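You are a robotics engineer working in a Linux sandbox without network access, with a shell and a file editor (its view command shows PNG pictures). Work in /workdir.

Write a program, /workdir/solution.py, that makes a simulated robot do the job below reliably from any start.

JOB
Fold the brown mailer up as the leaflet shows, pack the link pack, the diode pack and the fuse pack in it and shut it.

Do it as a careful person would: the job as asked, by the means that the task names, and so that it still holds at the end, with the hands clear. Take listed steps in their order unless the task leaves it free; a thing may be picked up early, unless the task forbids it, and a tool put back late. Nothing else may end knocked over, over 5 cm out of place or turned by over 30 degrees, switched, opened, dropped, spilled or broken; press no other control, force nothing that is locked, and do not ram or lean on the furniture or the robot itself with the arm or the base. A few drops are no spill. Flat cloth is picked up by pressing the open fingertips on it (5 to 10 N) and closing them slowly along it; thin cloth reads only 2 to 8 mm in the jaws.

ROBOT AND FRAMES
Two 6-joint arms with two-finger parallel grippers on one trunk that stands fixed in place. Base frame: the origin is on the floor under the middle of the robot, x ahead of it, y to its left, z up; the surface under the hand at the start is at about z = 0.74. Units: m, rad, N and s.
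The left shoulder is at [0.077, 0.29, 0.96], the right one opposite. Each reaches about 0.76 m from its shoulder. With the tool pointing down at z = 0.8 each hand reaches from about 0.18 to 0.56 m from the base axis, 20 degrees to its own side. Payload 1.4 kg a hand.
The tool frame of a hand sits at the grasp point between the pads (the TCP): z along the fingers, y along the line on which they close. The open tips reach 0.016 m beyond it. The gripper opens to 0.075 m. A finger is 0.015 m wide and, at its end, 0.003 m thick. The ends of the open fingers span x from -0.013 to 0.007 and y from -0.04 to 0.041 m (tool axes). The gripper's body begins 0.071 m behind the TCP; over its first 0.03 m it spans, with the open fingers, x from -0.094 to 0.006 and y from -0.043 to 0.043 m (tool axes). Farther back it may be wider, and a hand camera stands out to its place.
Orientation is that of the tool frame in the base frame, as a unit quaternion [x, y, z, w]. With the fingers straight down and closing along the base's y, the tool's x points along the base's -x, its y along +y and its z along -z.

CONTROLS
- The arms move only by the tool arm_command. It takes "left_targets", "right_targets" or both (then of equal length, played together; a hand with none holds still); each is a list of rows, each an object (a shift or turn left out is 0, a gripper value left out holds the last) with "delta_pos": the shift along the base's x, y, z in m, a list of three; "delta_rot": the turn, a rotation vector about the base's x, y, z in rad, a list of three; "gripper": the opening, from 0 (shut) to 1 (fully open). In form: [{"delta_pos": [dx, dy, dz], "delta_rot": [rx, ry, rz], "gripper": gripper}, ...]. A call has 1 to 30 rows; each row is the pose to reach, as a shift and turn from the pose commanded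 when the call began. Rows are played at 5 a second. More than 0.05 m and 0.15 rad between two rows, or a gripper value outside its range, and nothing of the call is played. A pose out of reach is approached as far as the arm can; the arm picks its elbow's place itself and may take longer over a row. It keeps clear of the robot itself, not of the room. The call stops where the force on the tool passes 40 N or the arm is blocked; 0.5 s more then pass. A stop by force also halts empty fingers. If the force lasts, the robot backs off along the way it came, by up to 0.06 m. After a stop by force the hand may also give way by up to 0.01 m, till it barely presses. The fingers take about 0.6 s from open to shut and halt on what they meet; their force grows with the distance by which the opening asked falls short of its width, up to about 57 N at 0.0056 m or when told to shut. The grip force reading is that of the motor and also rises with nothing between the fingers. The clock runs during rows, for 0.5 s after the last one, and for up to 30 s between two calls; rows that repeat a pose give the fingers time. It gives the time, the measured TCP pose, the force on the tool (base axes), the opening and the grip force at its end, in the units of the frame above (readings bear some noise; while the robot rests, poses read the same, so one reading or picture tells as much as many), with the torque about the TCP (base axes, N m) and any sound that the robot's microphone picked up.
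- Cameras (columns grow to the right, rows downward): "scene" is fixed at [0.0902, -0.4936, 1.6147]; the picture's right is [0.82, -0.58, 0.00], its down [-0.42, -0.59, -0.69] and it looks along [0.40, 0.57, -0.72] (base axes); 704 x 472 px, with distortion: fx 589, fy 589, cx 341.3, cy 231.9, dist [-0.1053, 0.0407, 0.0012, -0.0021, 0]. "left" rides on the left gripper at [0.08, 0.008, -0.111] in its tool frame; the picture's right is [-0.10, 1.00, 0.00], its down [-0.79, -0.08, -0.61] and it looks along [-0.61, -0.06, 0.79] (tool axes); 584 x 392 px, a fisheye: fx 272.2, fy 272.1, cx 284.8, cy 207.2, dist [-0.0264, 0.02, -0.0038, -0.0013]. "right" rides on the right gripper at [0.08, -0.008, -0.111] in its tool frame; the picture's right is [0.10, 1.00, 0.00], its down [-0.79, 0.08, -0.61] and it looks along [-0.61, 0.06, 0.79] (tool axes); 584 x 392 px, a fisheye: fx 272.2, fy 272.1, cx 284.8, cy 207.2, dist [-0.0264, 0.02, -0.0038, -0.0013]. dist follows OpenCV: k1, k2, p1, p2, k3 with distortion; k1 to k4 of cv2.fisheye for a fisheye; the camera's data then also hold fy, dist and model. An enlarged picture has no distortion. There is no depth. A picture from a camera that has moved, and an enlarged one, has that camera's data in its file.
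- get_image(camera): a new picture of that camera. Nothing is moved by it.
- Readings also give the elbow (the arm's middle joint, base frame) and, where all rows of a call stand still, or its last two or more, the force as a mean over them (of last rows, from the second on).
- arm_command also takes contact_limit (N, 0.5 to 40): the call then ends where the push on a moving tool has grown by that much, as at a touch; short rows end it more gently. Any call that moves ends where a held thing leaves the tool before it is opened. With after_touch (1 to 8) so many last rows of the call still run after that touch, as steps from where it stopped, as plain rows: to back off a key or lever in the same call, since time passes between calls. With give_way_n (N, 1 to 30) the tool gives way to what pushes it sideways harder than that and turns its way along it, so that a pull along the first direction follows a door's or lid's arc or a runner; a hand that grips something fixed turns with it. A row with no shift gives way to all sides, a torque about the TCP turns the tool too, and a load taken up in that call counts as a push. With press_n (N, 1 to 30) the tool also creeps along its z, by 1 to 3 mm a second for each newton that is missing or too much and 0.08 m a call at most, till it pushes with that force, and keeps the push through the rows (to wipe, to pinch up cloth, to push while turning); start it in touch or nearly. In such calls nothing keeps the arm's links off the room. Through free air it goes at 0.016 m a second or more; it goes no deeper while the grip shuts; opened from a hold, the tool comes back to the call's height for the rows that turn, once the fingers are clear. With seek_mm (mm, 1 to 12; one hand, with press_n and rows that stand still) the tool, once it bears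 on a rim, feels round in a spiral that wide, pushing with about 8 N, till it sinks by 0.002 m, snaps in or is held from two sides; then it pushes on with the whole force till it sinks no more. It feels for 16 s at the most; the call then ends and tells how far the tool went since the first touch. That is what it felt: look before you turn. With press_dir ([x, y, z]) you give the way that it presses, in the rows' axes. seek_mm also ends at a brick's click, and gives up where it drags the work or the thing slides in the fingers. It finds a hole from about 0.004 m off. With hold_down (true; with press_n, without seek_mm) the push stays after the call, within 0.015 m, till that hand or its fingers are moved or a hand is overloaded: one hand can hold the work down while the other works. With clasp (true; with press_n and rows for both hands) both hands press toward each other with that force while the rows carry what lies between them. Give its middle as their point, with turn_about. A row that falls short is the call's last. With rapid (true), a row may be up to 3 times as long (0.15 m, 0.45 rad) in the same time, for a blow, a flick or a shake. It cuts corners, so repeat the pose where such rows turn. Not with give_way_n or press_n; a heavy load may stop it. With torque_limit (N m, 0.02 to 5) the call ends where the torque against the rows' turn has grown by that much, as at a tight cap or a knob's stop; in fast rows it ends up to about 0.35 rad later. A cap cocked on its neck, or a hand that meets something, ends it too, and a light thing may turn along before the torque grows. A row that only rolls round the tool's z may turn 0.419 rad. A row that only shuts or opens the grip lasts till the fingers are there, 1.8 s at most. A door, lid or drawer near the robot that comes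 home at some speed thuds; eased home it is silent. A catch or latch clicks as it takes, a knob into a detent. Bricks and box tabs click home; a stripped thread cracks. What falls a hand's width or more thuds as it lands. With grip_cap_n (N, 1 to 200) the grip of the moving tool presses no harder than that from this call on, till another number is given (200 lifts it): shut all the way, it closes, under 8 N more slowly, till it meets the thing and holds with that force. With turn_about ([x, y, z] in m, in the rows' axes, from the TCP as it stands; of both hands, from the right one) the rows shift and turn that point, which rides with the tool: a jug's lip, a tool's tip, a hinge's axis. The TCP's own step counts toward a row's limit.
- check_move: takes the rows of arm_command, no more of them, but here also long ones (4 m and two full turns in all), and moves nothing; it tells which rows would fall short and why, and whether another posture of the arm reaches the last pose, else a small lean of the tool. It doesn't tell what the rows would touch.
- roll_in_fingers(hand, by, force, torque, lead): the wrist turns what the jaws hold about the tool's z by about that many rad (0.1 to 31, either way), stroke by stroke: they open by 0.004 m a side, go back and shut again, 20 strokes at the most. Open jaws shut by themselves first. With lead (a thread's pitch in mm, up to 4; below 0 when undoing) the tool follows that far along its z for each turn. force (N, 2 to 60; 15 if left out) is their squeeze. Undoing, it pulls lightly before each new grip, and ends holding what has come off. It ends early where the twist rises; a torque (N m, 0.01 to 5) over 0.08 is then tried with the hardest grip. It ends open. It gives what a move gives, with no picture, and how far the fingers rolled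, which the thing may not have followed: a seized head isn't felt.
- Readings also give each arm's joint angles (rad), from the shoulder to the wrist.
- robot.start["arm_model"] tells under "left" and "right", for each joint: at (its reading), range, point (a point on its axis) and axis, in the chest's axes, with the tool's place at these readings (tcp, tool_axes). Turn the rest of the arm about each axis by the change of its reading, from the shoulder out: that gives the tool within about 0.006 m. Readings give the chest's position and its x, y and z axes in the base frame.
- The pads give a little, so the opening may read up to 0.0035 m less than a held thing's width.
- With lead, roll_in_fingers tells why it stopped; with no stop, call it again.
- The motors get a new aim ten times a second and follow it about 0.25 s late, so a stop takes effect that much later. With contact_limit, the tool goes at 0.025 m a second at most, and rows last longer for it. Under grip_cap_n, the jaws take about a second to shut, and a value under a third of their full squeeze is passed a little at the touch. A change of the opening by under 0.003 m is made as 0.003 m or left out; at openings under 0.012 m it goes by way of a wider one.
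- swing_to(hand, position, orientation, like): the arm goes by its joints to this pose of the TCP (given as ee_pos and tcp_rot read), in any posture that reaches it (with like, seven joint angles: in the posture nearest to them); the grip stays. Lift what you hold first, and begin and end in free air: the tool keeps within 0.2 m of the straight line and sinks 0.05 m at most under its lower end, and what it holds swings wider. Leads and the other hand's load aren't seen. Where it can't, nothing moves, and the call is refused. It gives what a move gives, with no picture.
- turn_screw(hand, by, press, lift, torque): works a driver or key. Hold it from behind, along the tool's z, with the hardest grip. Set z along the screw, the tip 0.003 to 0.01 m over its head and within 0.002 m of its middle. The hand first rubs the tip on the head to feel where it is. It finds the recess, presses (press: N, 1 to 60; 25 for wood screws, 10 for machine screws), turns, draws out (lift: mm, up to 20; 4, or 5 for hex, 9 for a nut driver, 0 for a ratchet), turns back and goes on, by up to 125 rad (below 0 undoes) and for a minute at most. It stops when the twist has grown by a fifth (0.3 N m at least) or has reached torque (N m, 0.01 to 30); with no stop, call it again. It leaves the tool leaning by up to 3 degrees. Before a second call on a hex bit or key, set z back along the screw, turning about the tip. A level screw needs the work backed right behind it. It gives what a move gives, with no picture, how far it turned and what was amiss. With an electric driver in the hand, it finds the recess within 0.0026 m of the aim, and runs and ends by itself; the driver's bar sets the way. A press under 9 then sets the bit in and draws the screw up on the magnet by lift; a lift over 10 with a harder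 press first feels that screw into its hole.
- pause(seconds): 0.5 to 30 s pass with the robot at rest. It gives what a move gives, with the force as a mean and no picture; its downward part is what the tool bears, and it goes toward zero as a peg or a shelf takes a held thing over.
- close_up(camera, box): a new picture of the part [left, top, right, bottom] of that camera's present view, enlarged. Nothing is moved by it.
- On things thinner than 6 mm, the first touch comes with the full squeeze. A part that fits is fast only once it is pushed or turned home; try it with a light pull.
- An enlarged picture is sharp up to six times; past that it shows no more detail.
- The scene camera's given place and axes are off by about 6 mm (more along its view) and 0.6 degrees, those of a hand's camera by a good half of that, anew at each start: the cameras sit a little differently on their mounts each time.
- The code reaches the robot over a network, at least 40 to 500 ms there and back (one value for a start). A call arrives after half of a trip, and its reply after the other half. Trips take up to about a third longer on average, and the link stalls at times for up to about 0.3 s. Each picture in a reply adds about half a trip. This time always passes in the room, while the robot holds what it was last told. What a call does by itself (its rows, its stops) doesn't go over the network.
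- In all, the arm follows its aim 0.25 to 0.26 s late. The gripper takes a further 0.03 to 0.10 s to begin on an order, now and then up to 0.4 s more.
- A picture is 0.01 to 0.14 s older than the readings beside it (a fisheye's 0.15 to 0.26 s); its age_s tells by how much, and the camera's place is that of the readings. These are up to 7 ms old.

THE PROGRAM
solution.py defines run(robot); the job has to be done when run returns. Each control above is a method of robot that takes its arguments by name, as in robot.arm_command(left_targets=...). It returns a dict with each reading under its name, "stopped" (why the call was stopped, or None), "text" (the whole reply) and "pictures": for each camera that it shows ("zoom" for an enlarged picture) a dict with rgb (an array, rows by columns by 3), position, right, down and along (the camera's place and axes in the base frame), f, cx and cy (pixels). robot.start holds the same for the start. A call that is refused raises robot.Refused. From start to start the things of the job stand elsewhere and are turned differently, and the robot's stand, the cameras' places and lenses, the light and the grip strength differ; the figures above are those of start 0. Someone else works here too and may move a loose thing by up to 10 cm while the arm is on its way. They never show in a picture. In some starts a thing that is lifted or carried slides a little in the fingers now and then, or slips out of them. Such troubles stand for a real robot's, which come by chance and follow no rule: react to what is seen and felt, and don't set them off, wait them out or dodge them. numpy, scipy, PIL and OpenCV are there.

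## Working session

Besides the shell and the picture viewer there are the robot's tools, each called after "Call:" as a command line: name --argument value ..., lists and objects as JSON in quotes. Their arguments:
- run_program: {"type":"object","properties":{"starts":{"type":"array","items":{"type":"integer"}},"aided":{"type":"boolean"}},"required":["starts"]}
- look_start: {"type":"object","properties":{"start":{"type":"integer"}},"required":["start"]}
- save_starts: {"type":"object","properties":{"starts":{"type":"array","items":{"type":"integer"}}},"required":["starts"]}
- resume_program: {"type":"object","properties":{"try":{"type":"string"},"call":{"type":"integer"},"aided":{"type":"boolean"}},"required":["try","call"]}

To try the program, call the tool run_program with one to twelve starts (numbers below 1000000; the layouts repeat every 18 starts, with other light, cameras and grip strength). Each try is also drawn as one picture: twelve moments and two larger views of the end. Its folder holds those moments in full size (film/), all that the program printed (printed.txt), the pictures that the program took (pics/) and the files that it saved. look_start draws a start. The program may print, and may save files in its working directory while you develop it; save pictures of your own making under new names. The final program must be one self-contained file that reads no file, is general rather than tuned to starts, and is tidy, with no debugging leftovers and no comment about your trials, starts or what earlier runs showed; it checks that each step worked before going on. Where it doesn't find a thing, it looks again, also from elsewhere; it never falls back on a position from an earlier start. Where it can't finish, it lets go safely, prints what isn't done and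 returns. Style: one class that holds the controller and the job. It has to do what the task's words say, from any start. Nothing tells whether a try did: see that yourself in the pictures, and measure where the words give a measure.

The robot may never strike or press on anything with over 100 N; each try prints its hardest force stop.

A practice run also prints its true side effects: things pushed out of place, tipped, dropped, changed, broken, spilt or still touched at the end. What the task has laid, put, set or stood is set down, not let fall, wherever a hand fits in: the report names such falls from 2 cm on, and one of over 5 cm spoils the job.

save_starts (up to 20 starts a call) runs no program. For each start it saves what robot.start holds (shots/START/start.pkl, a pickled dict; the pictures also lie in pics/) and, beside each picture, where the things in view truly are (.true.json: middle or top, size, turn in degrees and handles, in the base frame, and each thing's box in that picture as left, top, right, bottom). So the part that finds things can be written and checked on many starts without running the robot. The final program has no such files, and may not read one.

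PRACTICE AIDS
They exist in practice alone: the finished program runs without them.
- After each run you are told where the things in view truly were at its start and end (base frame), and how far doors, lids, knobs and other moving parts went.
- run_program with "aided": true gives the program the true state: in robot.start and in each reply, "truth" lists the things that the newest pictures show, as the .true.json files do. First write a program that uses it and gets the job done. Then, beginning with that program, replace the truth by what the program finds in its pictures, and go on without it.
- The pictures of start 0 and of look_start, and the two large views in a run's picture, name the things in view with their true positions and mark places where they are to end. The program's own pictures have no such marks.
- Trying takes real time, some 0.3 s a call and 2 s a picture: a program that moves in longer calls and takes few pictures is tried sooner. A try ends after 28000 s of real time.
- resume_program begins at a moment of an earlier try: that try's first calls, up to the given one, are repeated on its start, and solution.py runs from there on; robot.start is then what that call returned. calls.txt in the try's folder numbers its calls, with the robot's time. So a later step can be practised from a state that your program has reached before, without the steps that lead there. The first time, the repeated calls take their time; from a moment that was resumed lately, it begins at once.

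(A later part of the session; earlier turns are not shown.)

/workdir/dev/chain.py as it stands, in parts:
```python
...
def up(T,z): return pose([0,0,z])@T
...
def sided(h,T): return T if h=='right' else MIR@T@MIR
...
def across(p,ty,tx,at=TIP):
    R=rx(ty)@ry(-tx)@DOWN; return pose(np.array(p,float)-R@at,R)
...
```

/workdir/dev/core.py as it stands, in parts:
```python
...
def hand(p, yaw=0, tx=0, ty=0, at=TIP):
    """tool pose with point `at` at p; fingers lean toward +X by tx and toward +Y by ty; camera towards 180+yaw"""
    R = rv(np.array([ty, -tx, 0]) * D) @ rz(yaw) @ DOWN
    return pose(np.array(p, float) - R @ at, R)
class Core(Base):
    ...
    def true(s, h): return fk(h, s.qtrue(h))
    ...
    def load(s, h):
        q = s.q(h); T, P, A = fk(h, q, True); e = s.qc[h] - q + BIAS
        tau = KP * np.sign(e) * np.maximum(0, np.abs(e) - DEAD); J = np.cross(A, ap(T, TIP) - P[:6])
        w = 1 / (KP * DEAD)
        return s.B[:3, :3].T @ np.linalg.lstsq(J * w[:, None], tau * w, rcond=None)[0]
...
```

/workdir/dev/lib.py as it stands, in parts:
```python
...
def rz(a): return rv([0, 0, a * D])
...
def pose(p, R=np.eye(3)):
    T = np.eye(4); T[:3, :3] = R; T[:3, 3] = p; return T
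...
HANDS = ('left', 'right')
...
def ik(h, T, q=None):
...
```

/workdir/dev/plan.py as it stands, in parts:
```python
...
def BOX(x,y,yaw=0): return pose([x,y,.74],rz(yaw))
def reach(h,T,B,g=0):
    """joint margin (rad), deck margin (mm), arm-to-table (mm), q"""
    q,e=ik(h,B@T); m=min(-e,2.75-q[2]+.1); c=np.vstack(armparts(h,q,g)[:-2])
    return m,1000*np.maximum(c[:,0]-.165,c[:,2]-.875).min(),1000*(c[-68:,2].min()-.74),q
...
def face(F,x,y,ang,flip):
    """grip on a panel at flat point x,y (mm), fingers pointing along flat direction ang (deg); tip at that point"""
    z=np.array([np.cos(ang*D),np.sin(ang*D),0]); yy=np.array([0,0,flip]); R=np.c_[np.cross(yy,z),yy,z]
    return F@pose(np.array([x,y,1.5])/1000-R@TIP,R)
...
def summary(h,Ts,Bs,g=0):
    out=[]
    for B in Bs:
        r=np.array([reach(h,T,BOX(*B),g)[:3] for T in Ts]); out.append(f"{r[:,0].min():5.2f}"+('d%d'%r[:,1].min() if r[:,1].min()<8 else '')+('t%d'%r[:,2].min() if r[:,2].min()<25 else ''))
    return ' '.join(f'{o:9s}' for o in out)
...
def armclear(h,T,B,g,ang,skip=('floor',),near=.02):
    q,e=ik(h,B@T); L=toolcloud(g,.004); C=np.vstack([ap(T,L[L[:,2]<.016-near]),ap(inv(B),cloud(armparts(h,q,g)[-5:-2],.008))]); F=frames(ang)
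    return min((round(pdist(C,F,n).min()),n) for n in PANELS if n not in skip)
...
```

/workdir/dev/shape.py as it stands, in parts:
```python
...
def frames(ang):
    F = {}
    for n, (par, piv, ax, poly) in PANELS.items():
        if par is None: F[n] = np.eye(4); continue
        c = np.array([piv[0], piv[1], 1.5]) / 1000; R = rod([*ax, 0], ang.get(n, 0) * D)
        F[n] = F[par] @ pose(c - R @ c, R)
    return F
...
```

```bash
cd /workdir && cat dev/dry.py dev/plan.py dev/r.py dev/b.sh dev/st.py dev/mont.py; cat dev/e29.py; tail -40 runs/046*/printed.txt; ls runs/046*
```

```text
"""offline helpers: fake robot, clearance, viewer"""
import sys,json,os
exec(open('/workdir/dev/lib.py').read()); exec(open('/workdir/dev/core.py').read()); exec(open('/workdir/dev/shape.py').read())
from scipy.spatial import ConvexHull
def boxpts(x0,x1,y0,y1,z0,z1): return np.array([(x,y,z) for x in(x0,x1) for y in(y0,y1) for z in(z0,z1)])
def cyl(a,b,r):
    a=np.array(a,float);b=np.array(b,float);d=(b-a)/np.linalg.norm(b-a);u=np.cross(d,[.3,.5,.81]);u/=np.linalg.norm(u);v=np.cross(d,u)
    c=np.array([r*(np.cos(t)*u+np.sin(t)*v) for t in np.arange(10)*np.pi/5]); return np.vstack([a+c,b+c])
def toolparts(g):
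    w=.0375*g; out=[]
    for sg in(1,-1):
        lv=[(.016,-.005,.003),(-.01,-.027,.007),(-.035,-.05,.018),(-.052,-.085,.026),(-.066,-.094,.026)]
        for a,b in zip(lv,lv[1:]):
            out.append(np.array([(x,sg*(w+y),z) for z,x0,t in(a,b) for x in(x0,.007) for y in(0,t)]))
    out+=[boxpts(-.094,.007,-.043,.043,-.087,-.066),boxpts(-.091,-.072,-.015,.015,-.107,-.087),cyl([-.044,0,-.087],[-.044,0,-.2],.0285),cyl([-.02,0,-.121],[.08,0,-.121],.005),boxpts(.073,.101,-.016,.016,-.135,-.107)]
    return out
def armparts(h,q,g):
    T,P,A=fk(h,q,True); sg=1 if h=='left' else -1; o=A[4]*sg
    up=rod(A[2],-np.arctan2(.06,.245)*-1)@(P[3]-P[2]); up/=np.linalg.norm(up)
    return [ap(T,p) for p in toolparts(g)]+[cyl(P[4]-.008*o,P[4]+.057*o,.034),cyl(P[3]-.035*A[3],P[3]+.035*A[3],.035),cyl(P[3],P[3]-.25*up,.033),cyl(P[2]-.04*A[2],P[2]+.04*A[2],.04),cyl(P[1],P[2],.035)]
def cloud(parts,step=.008):
    out=[]
    for p in parts:
        for tri in p[ConvexHull(p).simplices]:
            n=int(max(np.linalg.norm(tri-np.roll(tri,1,0),axis=1))/step)+1
            w=np.array([(i,j,n-i-j) for i in range(n+1) for j in range(n+1-i)])/n; out.append(w@tri)
    out=np.vstack(out); return out[np.unique(np.round(out/(step*.6)).astype(int),axis=0,return_index=True)[1]]
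from scipy.spatial import cKDTree
_tc={}
def toolcloud(g,step=.003):
    k=(round(g,2),step)
    if k not in _tc: _tc[k]=cloud(toolparts(g),step)
    return _tc[k]
def armcloud(h,q,g):
    parts=armparts(h,q,g)[-5:]; c=[]
    for p in parts:
        for t in np.linspace(0,1,max(2,int(np.linalg.norm(p[0]-p[10])/.02))): c.append(p[:10]*(1-t)+p[10:]*t)
        c.append([p[:10].mean(0),p[10:].mean(0)])
    return np.vstack([ap(fk(h,q),toolcloud(g,.012))]+c)
def gap(ql,qr,gl=0,gr=0): return cKDTree(armcloud('left',ql,gl)).query(armcloud('right',qr,gr))[0].min()
def paneldist(T,g,ang):
    """distance tool(T in box frame) to each panel surface, mm"""
    C=ap(T,toolcloud(g)); F=frames(ang); out={}
    for n in PANELS:
        X=ap(inv(F[n]),C); poly=corners(n)[:,:2]; e=np.roll(poly,-1,0)-poly; nr=np.c_[e[:,1],-e[:,0]]/np.linalg.norm(e,axis=1)[:,None]
        nr*=np.sign(((poly-poly.mean(0))*nr).sum(1))[:,None]
        d=(X[:,:2]@nr.T-(poly*nr).sum(1)).max(1); dz=np.abs(X[:,2]-.0015)-.0015
        out[n]=1000*(np.hypot(np.maximum(d,0),np.maximum(dz,0))+np.minimum(np.maximum(d,dz),0)).min()
    return out
_pn={}
for n in PANELS:
    poly=corners(n)[:,:2]; e=np.roll(poly,-1,0)-poly; nr=np.c_[e[:,1],-e[:,0]]/np.linalg.norm(e,axis=1)[:,None]
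    nr*=np.sign(((poly-poly.mean(0))*nr).sum(1))[:,None]; _pn[n]=(nr,(poly*nr).sum(1))
def pdist(C,F,n):
    X=ap(inv(F[n]),C); nr,c=_pn[n]; d=(X[:,:2]@nr.T-c).max(1); dz=np.abs(X[:,2]-.0015)-.0015
    return 1000*(np.hypot(np.maximum(d,0),np.maximum(dz,0))+np.minimum(np.maximum(d,dz),0))
def render(B,ang,arms,views=((180,25),(-90,15),(180,89)),size=420,half=.2,ctr=(0,0,.08),label=''):
    solids=[]
    F=frames(ang)
    for n in PANELS: solids.append((ap(F[n],np.vstack([corners(n,0),corners(n,3)])),(200,150,90)))
    for h,(q,g) in arms.items():
        for p in armparts(h,q,g)[:-2]: solids.append((ap(inv(B),p),(90,110,200) if h=='left' else (200,90,90)))
    ims=[]
    for az,el in views:
        d=-np.array([np.cos(el*D)*np.cos(az*D),np.cos(el*D)*np.sin(az*D),np.sin(el*D)]); r=np.cross(d,[0,0,1]);r/=np.linalg.norm(r);dn=np.cross(d,r)
        im=np.full((size,size,3),235,np.uint8); zb=np.full((size,size),9.); k=size/2/half
        for p,col in solids:
            H=ConvexHull(p); X=(p-ctr)@np.c_[r,dn,d]; uv=X[:,:2]*k+size/2
            for sim,eq in zip(H.simplices,H.equations):
                c=eq[:3]@d
                if c>-1e-3: continue
                t=uv[sim]; x0,y0=np.clip(np.floor(t.min(0)).astype(int),0,size); x1,y1=np.clip(np.ceil(t.max(0)).astype(int)+1,0,size)
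                if x1<=x0 or y1<=y0: continue
                m=np.zeros((y1-y0,x1-x0),np.uint8); cv2.fillConvexPoly(m,np.round((t-[x0,y0])*16).astype(np.int32),1,shift=4)
                yy,xx=np.mgrid[y0:y1,x0:x1]; z=np.clip(X[sim[0],2]-((xx-t[0,0])*(eq[:3]@r)+(yy-t[0,1])*(eq[:3]@dn))/k/c,X[sim,2].min(),X[sim,2].max())
                w=(m>0)&(z<zb[y0:y1,x0:x1]); zb[y0:y1,x0:x1][w]=z[w]; im[y0:y1,x0:x1][w]=np.array(col)*(.7+.3*(eq[:3]@[-.5,.3,.81]))
        e=(np.abs(cv2.Laplacian(zb,cv2.CV_64F))>.004); im[e]=im[e]//2
        cv2.putText(im,label,(4,14),0,.45,(0,0,0)); ims.append(im)
    return np.hstack(ims)
class Refused(Exception): pass
class Fake:
    Refused=Refused
    def __init__(s,n,truth=None):
        s.start=pickle.load(open(f'/workdir/shots/{n}/start.pkl','rb')); T={}
        for c in['scene','left','right']:
            for t in json.load(open(f'/workdir/shots/{n}/pics/000_{c}.true.json'))['things']: T[t['name']]=t
        s.truth=list(T.values()); s.start['truth']=s.truth; s.q={h:np.delete(s.start[h+'_joint angles'],2) for h in HANDS}; s.c={h:fk(h,s.q[h]) for h in HANDS}; s.qc=dict(s.q); s.g={h:1 for h in HANDS}; s.t=0; s.warned=-9
    def reply(s):
        r=dict(stopped=None,text='',t=round(s.t,1),truth=s.truth,pictures={})
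        for h in HANDS:
            T=fk(h,s.q[h]); r.update({h+'_ee_pos':T[:3,3].tolist(),h+'_tcp_rot':Rot.from_matrix(T[:3,:3]).as_quat().tolist(),h+'_joint angles':np.insert(s.q[h],2,0).tolist(),h+'_grip_width':s.g[h]*.075,h+'_contact_force':[0,0,0],h+'_wrist_torque':[0,0,0],h+'_finger_force':0})
        return r
    def goto(s,h,T):
        s.qc[h],e=ik(h,T,s.qc[h]); s.q[h]=np.clip(s.q[h],s.qc[h]+BIAS-DEAD,s.qc[h]+BIAS+DEAD)
        if e>-.02: print('  !! unreachable',h,s.qc[h])
        c=np.vstack(armparts(h,s.qc[h],s.g[h])[:-2]); d=np.maximum(c[:,0]-.16,c[:,2]-.87).min()
        if d<.005 and s.t-s.warned>2: s.warned=s.t; print(f'  !! deck {h} {d*1000:.0f} t={s.t:.1f}')
    def check(s):
        g=gap(s.q['left'],s.q['right'],s.g['left'],s.g['right'])
        if g<.02: print(f'  !! arm gap {g*1000:.0f} t={s.t:.1f}')
    def watch(s,c,aims):
        N=len(next(iter(aims.values()))); worst=(9,0)
        for i in sorted({*range(N-1,-1,-3)}):
            a={h:aims[h][i] if h in aims else (c.qa[h],c.grip[h]) for h in HANDS}; worst=min(worst,(gap(a['left'][0],a['right'][0],a['left'][1],a['right'][1]),i))
            for h in aims:
                z=np.vstack(armparts(h,*a[h])[4:-2])[8*4:,2].min()-.74
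                if a[h][0][2]>2.7: print(f'  !! elbow {h} {a[h][0][2]:.2f} call {c.n+1} row {i}')
                if z<.012: print(f'  !! table {h} {z*1000:.0f} call {c.n+1} row {i}')
        if 'left' in aims:
            y=max((np.vstack(armparts('left',*a))[:,1].max()-c.B[1,3],i) for i,a in enumerate(aims['left']))
            if y[0]>.385: print(f'  !! wall {y[0]*1000:.0f} call {c.n+1} row {y[1]}/{N}')
        ang=getattr(c,'ang',None)
        if ang is not None:
            F=frames(ang)
            for h in aims:
                d={}
                for i in range(N-1,-1,-2):
                    q,g=aims[h][i]; T=fk(h,q); L=toolcloud(g,.006); P=armparts(h,q,g)[-5:-2]
                    C=ap(inv(c.B),np.vstack([ap(T,L[L[:,2]<-.016]),cloud(P,.015)]))
                    for n in PANELS:
                        if n not in getattr(c,'held',()): d[n]=min(d.get(n,(99,0)),(round(pdist(C,F,n).min()),i))
                d={n:v for n,v in d.items() if v[0]<7}
                if d: print(f'  .. near {h} call {c.n+1} /{N}',d)
        if worst[0]<.033: print(f'  !! aimed gap {worst[0]*1000:.0f} call {c.n+1} row {worst[1]}/{N}')
    def swing_to(s,hand,position,orientation,like=None):
        s.c[hand]=pose(position,Rot.from_quat(orientation).as_matrix()); s.qc[hand]=np.delete(like,2); s.goto(hand,s.c[hand]); s.t+=2; s.check(); return s.reply()
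    def arm_command(s,left_targets=None,right_targets=None,**kw):
        rows={h:x for h,x in zip(HANDS,(left_targets,right_targets)) if x}; c0=dict(s.c); N=len(next(iter(rows.values())))
        for i in range(N):
            for h in rows:
                r=rows[h][i]; T=pose(c0[h][:3,3]+r['delta_pos'],rv(r['delta_rot'])@c0[h][:3,:3])
                assert np.linalg.norm(T[:3,3]-s.c[h][:3,3])<=.05 and np.linalg.norm(log(T[:3,:3]@s.c[h][:3,:3].T))<=.15
                s.c[h]=T; s.goto(h,T); s.g[h]=r.get('gripper',s.g[h])
            s.t+=.2
            if i%4==3 or i==N-1: s.check()
        s.t+=.8; return s.reply()
    def pause(s,seconds): s.t+=seconds; return s.reply()
    def get_image(s,camera): r=s.reply(); r['pictures']={camera:s.start['pictures'][camera]}; return r
    def close_up(s,camera,box): r=s.reply(); r['pictures']={'zoom':s.start['pictures'][camera]}; return r
if __name__=='__main__':
    os.makedirs('/tmp/dry',exist_ok=True); os.chdir('/tmp/dry')
    ns={}; exec(open('/workdir/solution.py').read(),ns); f=Fake(int(sys.argv[1]))
    if len(sys.argv)<3: ns['Core'].tell=lambda *a,**k:None
    st=ns.get('STATE')
    if st: f.q={h:np.delete(st['r'][h+'_joint angles'],2) for h in HANDS}; f.qc=dict(st['qc']); f.c=dict(st['cmd']); f.g=dict(st['grip']); f.truth=list(st['truth'].values()); f.start=dict(f.reply(),pictures=f.start['pictures'])
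    ns['run'](f); print('dry ok, t=',round(f.t))
src=open('/workdir/dev/dry.py').read(); exec(src[:src.index("if __name__")])
import itertools
_pn={}
for n in PANELS:
    poly=corners(n)[:,:2]; e=np.roll(poly,-1,0)-poly; nr=np.c_[e[:,1],-e[:,0]]/np.linalg.norm(e,axis=1)[:,None]
    nr*=np.sign(((poly-poly.mean(0))*nr).sum(1))[:,None]; _pn[n]=(nr,(poly*nr).sum(1))
def pdist(C,F,n):
    X=ap(inv(F[n]),C); nr,c=_pn[n]; d=(X[:,:2]@nr.T-c).max(1); dz=np.abs(X[:,2]-.0015)-.0015
    return 1000*(np.hypot(np.maximum(d,0),np.maximum(dz,0))+np.minimum(np.maximum(d,dz),0))
def BOX(x,y,yaw=0): return pose([x,y,.74],rz(yaw))
def reach(h,T,B,g=0):
    """joint margin (rad), deck margin (mm), arm-to-table (mm), q"""
    q,e=ik(h,B@T); m=min(-e,2.75-q[2]+.1); c=np.vstack(armparts(h,q,g)[:-2])
    return m,1000*np.maximum(c[:,0]-.165,c[:,2]-.875).min(),1000*(c[-68:,2].min()-.74),q
def clear(T,g,ang,skip=(),near=.03,step=.006):
    """(distance to panels, name), table height of non-tip parts"""
    L=toolcloud(g,step); C=ap(T,L); F=frames(ang); far=L[:,2]<.016-near; best=(999,'')
    for n in PANELS:
        d=pdist(C[far] if n in skip else C,F,n).min(); best=min(best,(round(d),n))
    return best,1000*C[L[:,2]<-.04,2].min()
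def face(F,x,y,ang,flip):
    """grip on a panel at flat point x,y (mm), fingers pointing along flat direction ang (deg); tip at that point"""
    z=np.array([np.cos(ang*D),np.sin(ang*D),0]); yy=np.array([0,0,flip]); R=np.c_[np.cross(yy,z),yy,z]
    return F@pose(np.array([x,y,1.5])/1000-R@TIP,R)
def worst(h,Ts,Bs,g=0):
    r=np.array([reach(h,T,BOX(*B),g)[:3] for T in Ts for B in Bs]); return r.min(0)
def summary(h,Ts,Bs,g=0):
    out=[]
    for B in Bs:
        r=np.array([reach(h,T,BOX(*B),g)[:3] for T in Ts]); out.append(f"{r[:,0].min():5.2f}"+('d%d'%r[:,1].min() if r[:,1].min()<8 else '')+('t%d'%r[:,2].min() if r[:,2].min()<25 else ''))
    return ' '.join(f'{o:9s}' for o in out)
def score(h,Ts,Bs,g=0):
    r=worst(h,Ts,Bs,g); return min(r[0],(r[1]-0)/100,(r[2]-15)/100)
def pinch(P,axis,rho,yaw,tx,ty,w,side):
    T=hand(P,yaw,tx,ty,at=np.array([.001,side*w/2,.016])); R=rod(axis,rho*D); return pose(P-R@P,R)@T
def through(T,g,ang,names,side=-1,near=.012,m=.006,step=.006):
    """clearance (mm) of the tool from the outer (side=-1) face of panels; negative = pokes through"""
    L=toolcloud(g,step); C=ap(T,L[L[:,2]<.016-near]); F=frames(ang); best=(99,'')
    for n in names:
        X=ap(inv(F[n]),C); nr,c=_pn[n]; d=(X[:,:2]@nr.T-c).max(1)<m
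        if d.any(): best=min(best,(round(1000*((side*(X[d,2]-.0015)).min()-.0015)),n))
    return best
exec(open("/workdir/dev/chain.py").read())
def armclear(h,T,B,g,ang,skip=('floor',),near=.02):
    q,e=ik(h,B@T); L=toolcloud(g,.004); C=np.vstack([ap(T,L[L[:,2]<.016-near]),ap(inv(B),cloud(armparts(h,q,g)[-5:-2],.008))]); F=frames(ang)
    return min((round(pdist(C,F,n).min()),n) for n in PANELS if n not in skip)
def armgap(TL,TR,B,gl=0,gr=0): return round(1000*gap(ik('left',B@TL)[0],ik('right',B@TR)[0],gl,gr))
#!/usr/bin/env python3
"""r.py RUN MARK files... : build a solution.py that resumes from a marked state"""
import sys,pickle,base64,zlib,glob
if sys.argv[2].isdigit(): f=glob.glob(f'/workdir/runs/{sys.argv[1]}*/states.pkl')[0]; raw=pickle.load(open(f,'rb'))[int(sys.argv[2])]
else: f=glob.glob(f'/workdir/runs/{sys.argv[1]}*/state_{sys.argv[2]}.pkl')[0]; raw=open(f,'rb').read()
st=pickle.loads(raw)
src=''.join(open('/workdir/dev/'+x).read() for x in ['lib.py','core.py','shape.py'])
src+=f"import base64,zlib\nSTATE=pickle.loads(zlib.decompress(base64.b64decode({base64.b64encode(zlib.compress(raw))!r})))\ndef begin(robot): return Core(robot,STATE)\n"
src+=''.join(open(x).read() for x in sys.argv[3:])
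open('/workdir/solution.py','w').write(src); print('try',f.split('/')[-2],'call',st['n'])
#!/bin/bash
cat /workdir/dev/lib.py "$@" > /workdir/solution.py; python3 -m py_compile /workdir/solution.py
import sys,glob
exec(open('/workdir/dev/lib.py').read()); exec(open('/workdir/dev/core.py').read())
S=pickle.load(open(glob.glob(f'/workdir/runs/{sys.argv[1]}*/states.pkl')[0],'rb'))
for n,raw in S.items():
    s=pickle.loads(raw)
    if not int(sys.argv[3])<=n<=int(sys.argv[4]): continue
    h=sys.argv[2]; q=np.delete(s['r'][h+'_joint angles'],2)
    print(n,s['r']['t'],np.round(q,2),np.round((s['qc'][h]-q)*1000).astype(int),s['r'][h+'_contact_force'])
import sys,glob
from PIL import Image,ImageDraw
out=sys.argv[1]; cols=int(sys.argv[2]); sc=float(sys.argv[3]); fs=sys.argv[4:]
ims=[Image.open(f).convert('RGB') for f in fs]
w=int(max(i.width for i in ims)*sc); h=int(max(i.height for i in ims)*sc)
W=Image.new('RGB',(w*cols,h*((len(ims)+cols-1)//cols)))
for k,(i,f) in enumerate(zip(ims,fs)):
    i=i.resize((int(i.width*sc),int(i.height*sc)),Image.LANCZOS); ImageDraw.Draw(i).text((3,3),f.split('/')[-1][:-4],fill=(255,255,0))
    W.paste(i,((k%cols)*w,(k//cols)*h))
W.save('/workdir/pics/'+out+'.png')
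def main(robot):
    s=begin(robot); h='right'; tx=44; X=.026; s.held=('row','rwt','riw','rfe','rbe')
    def say(t): s.tell(t,[h]); print([l for l in s.last['text'].split('\n') if 'click' in l or 'sound' in l or 'right_contact' in l])
    def W(T,F): f=-F*Z; return np.r_[f,np.cross(T[:3,:3]@[.005,0,-.087],f)]
    s.move(**{h:vee(h,90,232,.045,14,tx,X=X)},step=.008); say('232')
    T,_,f=vee(h,90,255,.046,4,tx,X=X); s.move(**{h:(T,.22,f)},step=.008,hold=0,grip_cap_n=10); say('255')
    T=across([X,-.1,.016],0,tx); s.move(**{h:(T,.17,W(T,5))},step=.004,hold=2); say('w13'); s.pic('right','r13')
    T=across([X,-.1,.011],0,tx); s.move(**{h:(T,.17,W(T,12))},hold=3); say('p12')
    T=across([X,-.1,.009],0,tx); s.move(**{h:(T,0,W(T,20))},hold=3); say('p20'); s.shot('p20',(0,-.06,.04),.1); s.pic('right','r20')
    s.move(**{h:[(T,.25,0*Z)]*3},hold=2); say('open')
#54 straight l tip=[54.1 85.3 100.7] e=[-0.6 1.2 -7. ] F=[-2. 1.2 -15.2] w=2.2,57.3 box=[1 0],0,t0 lfe=-13 low=1 lwt=1 lbe=1 bw=88 lid=2 riw=20 rlw=6
#58 ear r tip=[31.3 -70.8 19.9] e=[3.2 4.6 2.9] F=[0.7 0.5 0. ] w=0.0,43.7 box=[-1 1],-1,t0 fw=87 rfe=-13 lbe=1 bw=88 llw=1 lid=2 rwt=-1 riw=20 rbe=153 rlw=6
#59 rest r tip=[29.1 -171.2 81.5] e=[5. -1.2 4.3] F=[-0.8 -0.4 0. ] w=0.0,43.3 box=[-1 1],-1,t0 rfe=-13 lbe=1 bw=88 llw=1 lid=2 rwt=-1 riw=20 rbe=87 rlw=6
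#62 eargrip r tip=[-47.2 -128.4 38.7] e=[-4.4 -2.1 -3.4] F=[-0.2 -0.3 3.2] w=1.9,57.4 box=[-3 0],0,t0 fw=86 rfe=32 lbe=1 bw=87 llw=1 lid=3 rwt=-1 riw=20 rbe=87 rlw=6
#64 ear r tip=[-48.8 -68.4 38.8] e=[-5. 4.8 -3.2] F=[-0.8 -0.4 0.8] w=1.9,57.0 box=[-3 0],0,t0 fw=86 rfe=150 bw=87 llw=1 lid=3 rwt=-1 rbe=87 rlw=6
#65 rest r tip=[-25.3 -97.7 91.1] e=[3.1 3.4 3. ] F=[-0.4 -0.4 0.5] w=18.9,0.0 box=[-3 1],0,t0 fw=86 rfe=87 bw=87 llw=1 lid=3 rwt=-1 rbe=87 rlw=6
#68 106 r tip=[11.6 -140.3 101.7] e=[-3.1 2.8 2.5] F=[1.8 2.4 -2.1] w=19.8,0.0 box=[1 -1],0,t0 rfe=87 bw=87 row=59 lid=3 rwt=10 riw=40 rbe=87 rlw=6
#69 152 r tip=[15.7 -95.3 81.8] e=[-5.3 7.7 0. ] F=[2.7 1.5 -3.4] w=74.9,0.2 box=[1 -1],0,t0 rfe=90 bw=87 row=90 lid=3 rwt=14 riw=51 rbe=90 rlw=6
#70 230 r tip=[18.2 -89.7 31.9] e=[-2.8 -1.2 -4.1] F=[-0.8 -0.3 1.1] w=33.9,1.2 box=[1 0],0,t0 fw=86 rfe=90 bw=87 row=90 lid=3 rwt=11 riw=136 rbe=90 rlw=6
STOPPED stopped in row 9 (right hand): the held thing left the tool; the comma
#72 p12 r tip=[19.4 -98.9 16.8] e=[-1.6 1.1 4.8] F=[2.1 0.7 -6.8] w=12.2,1.6 box=[1 0],0,t0 fw=86 rfe=90 bw=87 row=90 lid=3 rwt=69 riw=108 rbe=90 rlw=6
#73 p17 r tip=[19.3 -100.7 13.7] e=[-1.7 -0.7 4.7] F=[2.5 0.8 -10. ] w=9.3,7.0 box=[1 0],0,t0 fw=88 rfe=90 bw=88 row=90 lid=2 rwt=80 riw=100 rbe=90 rlw=6
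heard: click, click [-7.0, -2.5, 27.7]
#74 free r tip=[19.2 -97. 101. ] e=[-1.8 3. 4. ] F=[-0.4 -0.4 0.2] w=26.2,0.1 box=[1 0],0,t0 rfe=90 bw=88 row=90 lid=2 rwt=81 riw=98 rbe=90 rlw=6
#78 lid r tip=[61.8 -84. 102.4] e=[-2. -1. -4.4] F=[-0.2 -0.2 0.2] w=2.6,57.6 box=[2 -2],2,t0 rfe=90 bw=88 row=90 llw=-3 lid=-1 rwt=81 riw=98 rbe=90 rlw=4
#80 swap l tip=[63.2 142.2 184.6] e=[4.5 3.9 -3.1] F=[-1.3 0.5 0.9] w=37.4,0.1 r tip=[58.4 -85.5 96.3] e=[-5.4 -2.5 -10.5] F=[-1.3 -0.2 -15.8] w=2.2,57.4 box=[2 -2],2,t0 rfe=90 bw=88 row=90 llw=-1 lid=-2 rwt=81 riw=98 rbe=90 rlw=5
#81 straight r tip=[49. -85.4 97.4] e=[-9.4 -2.3 -9.3] F=[-1.7 -1.2 -14.5] w=2.2,56.9 box=[1 1],0,t0 rfe=90 bw=91 row=90 llw=-1 lid=-1 rwt=81 riw=99 rbe=90 rlw=4
#85 ear l tip=[26.2 75.7 13.8] e=[-1.9 0.3 -3.2] F=[3.7 -4.6 -4.2] w=0.0,40.0 box=[0 -1],0,t0 lfe=-13 lwt=1 lbe=134 bw=91 row=90 lid=-1 rwt=80 riw=99 rbe=90 rlw=4
#86 rest l tip=[26.5 174.5 79. ] e=[2.4 4.5 1.8] F=[-1.5 0.5 0.2] w=0.0,40.1 box=[0 0],0,t0 lwt=1 liw=21 lbe=76 row=90 llw=-1 lid=-1 rwt=80 riw=99 rbe=90 rlw=4
#89 eargrip l tip=[-46.6 129.2 35.4] e=[-3.8 3. -6.6] F=[-2.1 0.5 10. ] w=1.9,56.9 box=[-3 1],0,t0 lfe=31 lwt=1 liw=21 lbe=76 row=90 lid=-1 rwt=80 riw=99 rbe=90 rlw=4
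#91 ear l tip=[-47. 71.6 36.6] e=[-3.2 -1.5 -5.4] F=[-1.3 0.1 2.2] w=1.9,57.0 box=[-3 1],0,t0 lfe=148 fw=86 lwt=1 lbe=76 row=90 lid=-1 rwt=80 riw=99 rbe=90 rlw=4
#92 rest l tip=[-23.6 102.9 88.2] e=[4.7 1.9 0.1] F=[-1.1 0.9 3.3] w=18.9,0.0 box=[-3 1],0,t0 lfe=86 rfe=90 lbe=76 row=90 llw=-1 lid=-1 rwt=80 riw=99 rbe=90 rlw=4
#96 106 l tip=[9.9 141.8 100.1] e=[-4.8 -1.3 1. ] F=[4.6 -5.2 -6.7] w=19.8,0.0 box=[1 0],0,t0 low=52 lwt=12 liw=48 lbe=85 row=90 llw=-1 lid=3 rwt=80 riw=99 rbe=90 rlw=4
#97 152 l tip=[13.1 97.1 76. ] e=[-7.9 -5.9 -5.8] F=[8.4 -5.6 -12.7] w=74.9,0.4 box=[1 0],0,t0 lfe=88 low=80 lwt=13 liw=68 lbe=88 llw=-1 lid=2 rwt=80 riw=99 rbe=90 rlw=3
#98 230 l tip=[14.2 84.3 30.3] e=[-6.8 -4.2 -5.7] F=[1.6 -0.8 -3.8] w=44.8,1.4 box=[1 0],0,t0 lfe=89 low=88 lwt=9 liw=128 lbe=89 row=90 lid=2 rwt=80 riw=99 rbe=90 rlw=3
STOPPED stopped in row 8 (left hand): the held thing left the tool; the comman
#100 p12 l tip=[17.5 95.9 14.5] e=[-3.5 -4.1 2.5] F=[1.9 0.2 -6.2] w=16.6,7.6 box=[1 0],0,t0 lfe=90 low=90 lwt=73 liw=100 lbe=90 row=90 lid=1 rwt=80 riw=99 rbe=90 rlw=3
#101 p17 l tip=[15.2 95.8 11. ] e=[-5.8 -4.2 2. ] F=[2. 0.5 -8.1] w=16.6,8.0 box=[1 0],0,t0 lfe=90 low=90 lwt=73 liw=100 lbe=90 row=90 lid=1 rwt=80 riw=99 rbe=90 rlw=3
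 [-8.1, 4.1, 32.2]
#102 p22 l tip=[14.2 96.8 9.4] e=[-6.8 -3.2 0.4] F=[1.3 1. -9.4] w=16.6,7.5 box=[1 0],-1,t0 lfe=90 low=90 lwt=73 liw=100 lbe=90 row=90 lid=1 rwt=80 riw=99 rbe=90 rlw=3
 [-7.0, 3.6, 35.3]
#103 free l tip=[21.6 94.7 103.6] e=[0.6 -5.3 6.6] F=[-1.3 0.4 1. ] w=26.6,0.0 box=[0 0],0,t0 lfe=86 low=50 lwt=41 liw=72 lbe=86 llw=-1 rwt=80 riw=99 rbe=90 rlw=3
CHECK FAILED {'low': 80, 'lwt': 60}
calls.txt
ears2.pkl
ears2.png
film
film.png
pics
printed.txt
sidel.pkl
sidel.png
sider.pkl
sider.png
solution.py
states.pkl
text.txt
```

```bash
cd /workdir && python3 dev/mont.py m 2 1 runs/046*/sider.png runs/046*/sidel.png start0/pics/000_scene.png runs/046*/ears2.png
```

```text
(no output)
```

View /workdir/pics/m.png

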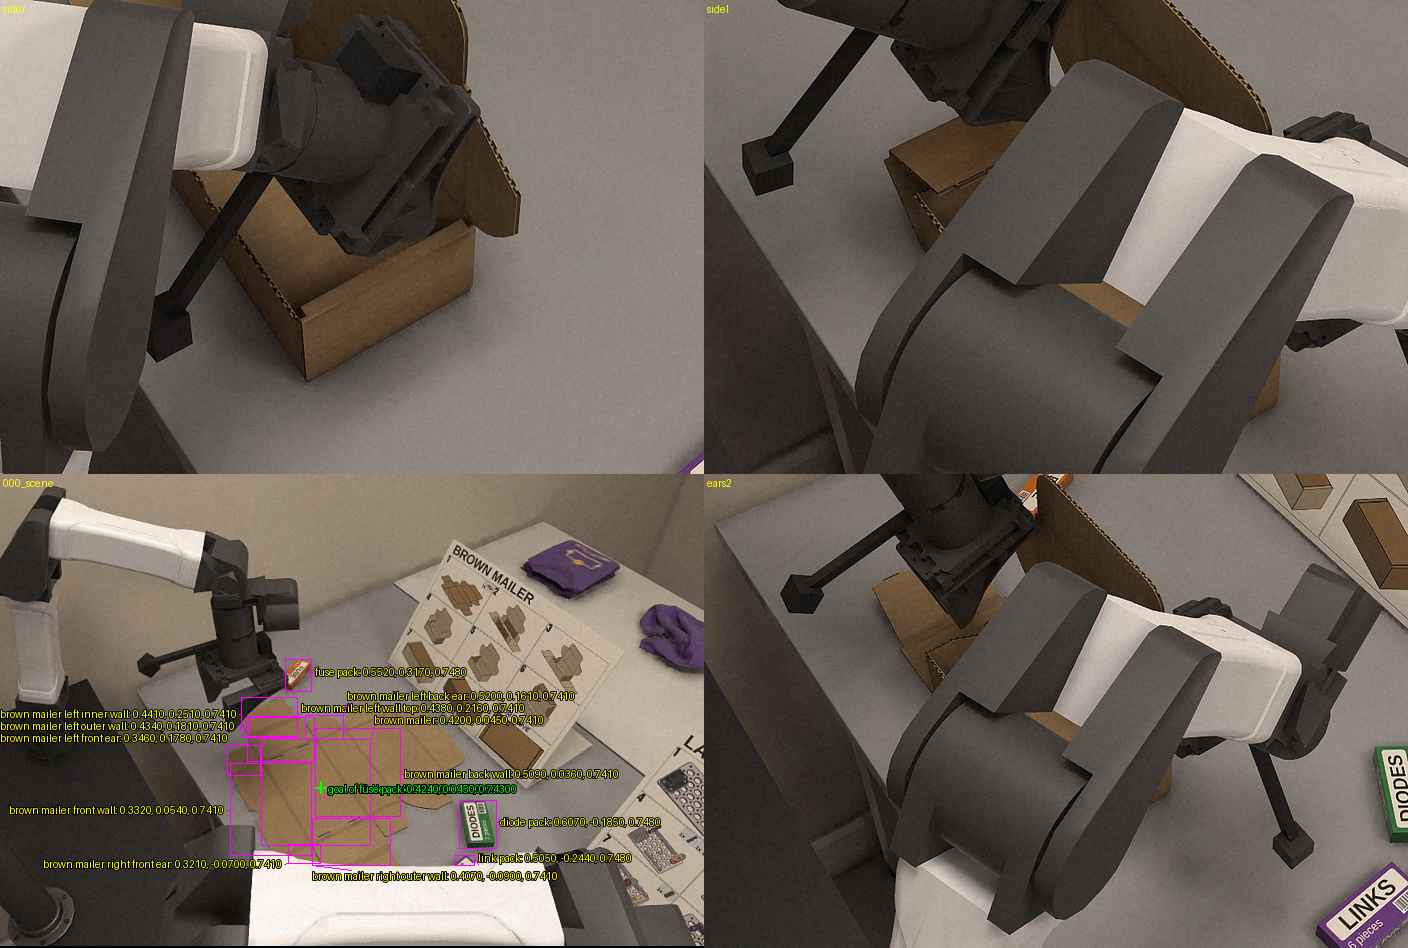

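```bash
cd /workdir && tail -12 runs/044*/printed.txt | cut -c1-220; cat > /tmp/a.py <<'E'
exec(open('/workdir/dev/plan.py').read())
for n in range(18):
    T={}
    for c in['scene','left','right']:
        for t in json.load(open(f'/workdir/shots/{n}/pics/000_{c}.true.json'))['things']: T[t['name']]=t
    if n==0: print({k:v for k,v in T['link pack'].items()})
    out=f'{n:2d} '
    for name,h in(('link pack','right'),('diode pack','right'),('fuse pack','left')):
        if name not in T: out+=' (none)'.ljust(44); continue
        t=T[name]; c=t['centre']; best=(-9,)
        for fl in(0,180):
            a=t['yaw']+fl+(90 if t['size'][1]>t['size'][0] else 0)
            for tau in(15,22,30,36):
                G=pose([c[0],c[1],.74],rz(a))@hand([.006,0,.005],0,tau,0)
                m=min(-ik(h,G)[1],-ik(h,up(G,.04))[1]); best=max(best,(round(m,2),round((a+180)%360-180),tau))
        out+=f' {c[0]:.2f},{c[1]:.2f} {best}'.ljust(44)
    print(out)
E
python3 /tmp/a.py
```

```text
['right_contact_force: [-3.0, -3.1, 9.4]']
#74 255 r tip=[12.5 -94.9 17.8] e=[-13.5 -0.9 -5.4] F=[0.7 0.2 0.6] w=18.2,4.5 box=[0 1],-1,t0 fw=86 rfe=90 bw=82 row=90 lid=7 rwt=44 riw=125 rbe=90 rlw=6
['right_contact_force: [-6.3, -6.0, 5.4]']
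STOPPED stopped in row 4 (right hand): the held thing left the tool; the comma
#76 w13 r tip=[13.3 -101.2 14.9] e=[-12.7 -1.2 -1.1] F=[0.9 -0.1 -1.3] w=11.5,2.6 box=[0 1],-1,t0 fw=86 rfe=90 bw=82 row=90 lid=6 rwt=67 riw=113 rbe=90 rlw=6
['right_contact_force: [-9.6, -6.3, 16.3]']
#78 p12 r tip=[11.9 -99.8 12.2] e=[-14.1 0.2 1.2] F=[2.8 0.7 -5.5] w=11.5,2.6 box=[0 1],-1,t0 fw=86 rfe=90 bw=82 row=90 lid=6 rwt=76 riw=103 rbe=90 rlw=6
['right_contact_force: [-8.7, -4.2, 26.9]']
#79 p20 r tip=[11.2 -101. 7.7] e=[-14.8 -1. -1.3] F=[3.1 0.2 -8.4] w=9.9,10.3 box=[0 1],-1,t0 fw=86 rfe=90 bw=83 row=90 lid=5 rwt=81 riw=99 rbe=90 rlw=6
['right_contact_force: [-8.3, -4.5, 33.4]', 'heard: click, click']
#82 open r tip=[15.3 -96. 13.5] e=[-10.7 4. 4.5] F=[4.6 1.6 -4.5] w=19.2,1.8 box=[0 1],0,t0 fw=88 rfe=90 bw=86 row=90 lid=1 rwt=92 riw=89 rbe=90 rlw=6
['right_contact_force: [-10.1, -3.5, 16.4]']
{'name': 'link pack', 'centre': [0.505, -0.244, 0.748], 'size': [0.085, 0.04, 0.017], 'yaw': 4.0, 'tilt': 0, 'foot_top_z': [0.74, 0.757], 'box': [377, 208, 394, 224]}
 0  0.51,-0.24 (np.float64(1.07), 4, 30)        0.61,-0.18 (np.float64(0.35), 57, 36)       0.55,0.32 (np.float64(0.92), 26, 36)       
 1  0.58,-0.31 (np.float64(0.5), 54, 36)        0.51,-0.19 (np.float64(1.1), 24, 36)        0.49,0.26 (np.float64(0.99), -59, 36)      
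 2  0.43,-0.18 (np.float64(1.1), -23, 22)       0.64,-0.17 (np.float64(0.33), 0, 36)        0.71,0.37 (np.float64(-0.1), -11, 36)      
 3  0.27,-0.22 (np.float64(0.47), -31, 15)      0.60,-0.24 (np.float64(0.69), 1, 36)        0.44,0.30 (np.float64(1.07), -44, 22)      
 4  0.38,-0.23 (np.float64(0.88), 46, 15)       0.51,-0.24 (np.float64(1.05), 23, 36)       0.45,0.34 (np.float64(1.01), 64, 30)       
 5  0.40,-0.20 (np.float64(1.01), 27, 15)       0.58,-0.18 (np.float64(0.73), 30, 36)       0.56,0.37 (np.float64(0.75), 45, 36)       
 6  0.57,-0.15 (np.float64(0.75), 9, 36)        0.62,-0.05 (np.float64(0.17), 41, 36)       0.55,0.45 (np.float64(0.64), 64, 36)       
 7  0.49,-0.14 (np.float64(1.03), -19, 36)      0.69,-0.06 (np.float64(-0.39), -10, 36)     0.66,0.39 (np.float64(0.28), 5, 36)        
 8  0.40,-0.24 (np.float64(0.99), 46, 15)       0.56,-0.25 (np.float64(0.78), 40, 36)       0.51,0.24 (np.float64(0.72), 64, 36)       
 9  0.50,-0.18 (np.float64(0.5), 105, 15)       0.63,-0.31 (np.float64(0.52), 2, 36)        0.57,0.21 (np.float64(0.26), -84, 36)      
10  0.39,-0.21 (np.float64(0.93), 7, 15)        0.51,-0.27 (np.float64(1.06), -12, 36)      0.49,0.33 (np.float64(1.09), 20, 30)       
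11  0.68,-0.25 (np.float64(0.13), -11, 36)      0.61,-0.14 (np.float64(0.46), 16, 36)       0.70,0.29 (np.float64(-0.05), 22, 36)      
12  0.34,-0.19 (np.float64(0.75), 2, 15)        0.53,-0.13 (np.float64(0.85), 52, 36)       0.55,0.32 (np.float64(0.68), 58, 36)       
13  0.53,-0.26 (np.float64(1.1), 15, 36)        0.66,-0.19 (np.float64(0.12), 40, 36)       0.66,0.28 (np.float64(0.26), -26, 36)      
14  0.55,-0.22 (np.float64(0.94), 10, 36)       0.68,-0.20 (np.float64(-0.76), 91, 36)      0.58,0.29 (np.float64(0.17), -79, 36)      
15  0.46,-0.24 (np.float64(1.09), 7, 22)        0.56,-0.17 (np.float64(0.43), 78, 36)       0.44,0.31 (np.float64(1.04), -17, 15)      
16  0.33,-0.27 (np.float64(0.63), -16, 15)      0.47,-0.19 (np.float64(1.04), 22, 30)       0.61,0.23 (np.float64(0.58), -5, 36)       
17  0.30,-0.24 (np.float64(0.56), -41, 15)      0.49,-0.28 (np.float64(0.73), 77, 22)       0.66,0.28 (np.float64(-0.09), -61, 36)     
```

```bash
cd /workdir && cat > /tmp/a.py <<'E'
exec(open('/workdir/dev/plan.py').read())
ang=dict(fw=88,bw=88,lid=0,lfe=90,rfe=90,lbe=90,rbe=90,low=90,row=90,lwt=90,rwt=90,liw=90,riw=90,llw=3,rlw=3)
Bs=[(.36,.02,0),(.39,.09,0),(.375,.045,0)]
for h,w,Y,tys in(('right',.046,-.05,(0,-6,-10)),('right',.046,-.058,(0,-6,-10)),('right',.051,0,(0,)),('left',.038,.055,(0,6)),('left',.038,.06,(0,6))):
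  for ty in tys:
    out=f'{h} {Y} {ty}: '
    for tau in(15,22,30,36):
        T=across([.006,Y,.010],ty,tau); out+=f'{tau}:{armclear(h,T,BOX(*Bs[2]),w/.075,ang)} {summary(h,[T,up(T,.08)],Bs[:2],w/.075)} | '
    print(out)
print('tuck face grip')
for h in HANDS:
  for flip in(1,-1):
    for b in(0,15,30,45,60):
        Ts=[sided(h,face(frames(dict(bw=88,tuck=t))['tuck'],258,-68,90+b,flip)) for t in range(0,126,25)]
        print(h,flip,b,[round(min(reach(h,T,BOX(*B))[0] for B in Bs),2) for T in Ts],[round(min(reach(h,T,BOX(*B))[1] for B in Bs)) for T in Ts])
E
python3 /tmp/a.py | sed 's/np.float64//g'
```

```text
right -0.05 0: 15:(-1, 'lid')  0.79      0.41     | 22:(-1, 'lid')  0.93      0.55     | 30:(-1, 'riw')  0.83      0.71     | 36:(-1, 'riw')  0.75      0.82     | 
right -0.05 -6: 15:(-1, 'lid')  0.67      0.27     | 22:(-1, 'lid')  0.81      0.42     | 30:(4, 'riw')  0.93      0.58     | 36:(3, 'riw')  0.84      0.70     | 
right -0.05 -10: 15:(-1, 'lid')  0.59      0.18     | 22:(-1, 'lid')  0.73      0.33     | 30:(8, 'riw')  0.90      0.49     | 36:(6, 'riw')  0.91      0.61     | 
right -0.058 0: 15:(-1, 'lid')  0.80      0.45     | 22:(-1, 'lid')  0.93      0.59     | 30:(-1, 'rfe')  0.80      0.75     | 36:(-1, 'rfe')  0.71      0.86     | 
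right -0.058 -6: 15:(-1, 'lid')  0.69      0.31     | 22:(-1, 'lid')  0.83      0.46     | 30:(-1, 'riw')  0.90      0.62     | 36:(-1, 'rfe')  0.81      0.74     | 
right -0.058 -10: 15:(-1, 'lid')  0.61      0.22     | 22:(-1, 'lid')  0.75      0.37     | 30:(1, 'riw')  0.92      0.54     | 36:(-1, 'riw')  0.87      0.66     | 
right 0 0: 15:(-1, 'lid')  0.63      0.15     | 22:(-1, 'lid')  0.76      0.29     | 30:(12, 'lid')  0.90      0.45     | 36:(12, 'fw')  0.95      0.56     | 
left 0.055 0: 15:(-1, 'lid')  0.86      0.87     | 22:(-1, 'lid')  0.80      0.73     | 30:(-1, 'liw')  0.67      0.58     | 36:(-1, 'lfe')  0.58      0.48     | 
left 0.055 6: 15:(-1, 'lid')  0.76      0.84     | 22:(-1, 'lid')  0.89      0.79     | 30:(2, 'liw')  0.76      0.64     | 36:(1, 'liw')  0.66      0.53     | 
left 0.06 0: 15:(-1, 'lid')  0.87      0.86     | 22:(-1, 'lid')  0.79      0.72     | 30:(-1, 'lfe')  0.66      0.57     | 36:(-1, 'lfe')  0.56      0.46     | 
left 0.06 6: 15:(-1, 'lid')  0.77      0.85     | 22:(-1, 'lid')  0.87      0.78     | 30:(-1, 'liw')  0.74      0.63     | 36:(-1, 'liw')  0.65      0.52     | 
tuck face grip
left 1 0 [(-1.05), (-0.78), (-0.66), (-0.54), (-0.46), (-0.44)] [150, 119, 94, 78, 75, 86]
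left 1 15 [(0.23), (0.21), (0.18), (0.1), (-0.53), (-1.16)] [208, 161, 117, 58, 28, 51]
left 1 30 [(0.37), (0.5), (0.25), (-0.01), (-0.68), (-1.14)] [217, 162, 116, 66, -5, 16]
left 1 45 [(0.34), (0.66), (0.29), (-0.04), (-0.79), (-1.2)] [217, 164, 115, 75, -18, -7]
left 1 60 [(0.27), (0.77), (0.36), (-0.04), (-0.83), (-1.23)] [218, 161, 118, 81, -28, -16]
left -1 0 [(-1.05), (-0.75), (-0.78), (-0.81), (-0.83), (-0.83)] [147, 129, 135, 131, 129, 142]
left -1 15 [(0.23), (0.21), (0.15), (0.11), (-0.24), (-0.96)] [208, 167, 133, 97, 95, 106]
left -1 30 [(0.32), (0.33), (0.37), (0.25), (-0.37), (-0.93)] [214, 163, 115, 73, 65, 81]
left -1 45 [(0.29), (0.29), (0.31), (0.09), (-0.57), (-1.04)] [215, 172, 125, 64, 22, 49]
left -1 60 [(0.24), (0.22), (0.26), (-0.01), (-0.74), (-1.19)] [216, 171, 140, 71, -9, 16]
right 1 0 [(0.15), (0.17), (0.14), (-0.02), (-0.16), (-0.23)] [147, 116, 90, 75, 72, 83]
right 1 15 [(0.31), (0.41), (0.29), (0.13), (-0.42), (-0.74)] [190, 152, 108, 58, 27, 47]
right 1 30 [(0.56), (0.66), (0.29), (0.05), (-0.58), (-0.95)] [217, 162, 116, 65, -3, 16]
right 1 45 [(0.42), (0.79), (0.35), (0.05), (-0.63), (-1.04)] [217, 164, 115, 75, -15, -4]
right 1 60 [(0.13), (0.77), (0.48), (0.14), (-0.59), (-1.06)] [218, 161, 118, 81, -28, -11]
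right -1 0 [(-1.05), (-0.68), (-0.24), (0.13), (0.15), (0.15)] [144, 129, 135, 131, 129, 142]
right -1 15 [(-0.45), (-0.2), (0.05), (0.27), (-0.12), (-0.44)] [181, 150, 128, 97, 94, 101]
right -1 30 [(-0.14), (-0.03), (0.14), (0.26), (-0.32), (-0.74)] [199, 150, 107, 74, 65, 77]
right -1 45 [(-0.04), (0.01), (0.14), (0.13), (-0.5), (-0.95)] [215, 174, 125, 59, 20, 46]
right -1 60 [(-0.02), (-0.01), (0.09), (0.06), (-0.64), (-1.1)] [216, 171, 140, 69, -8, 16]
```

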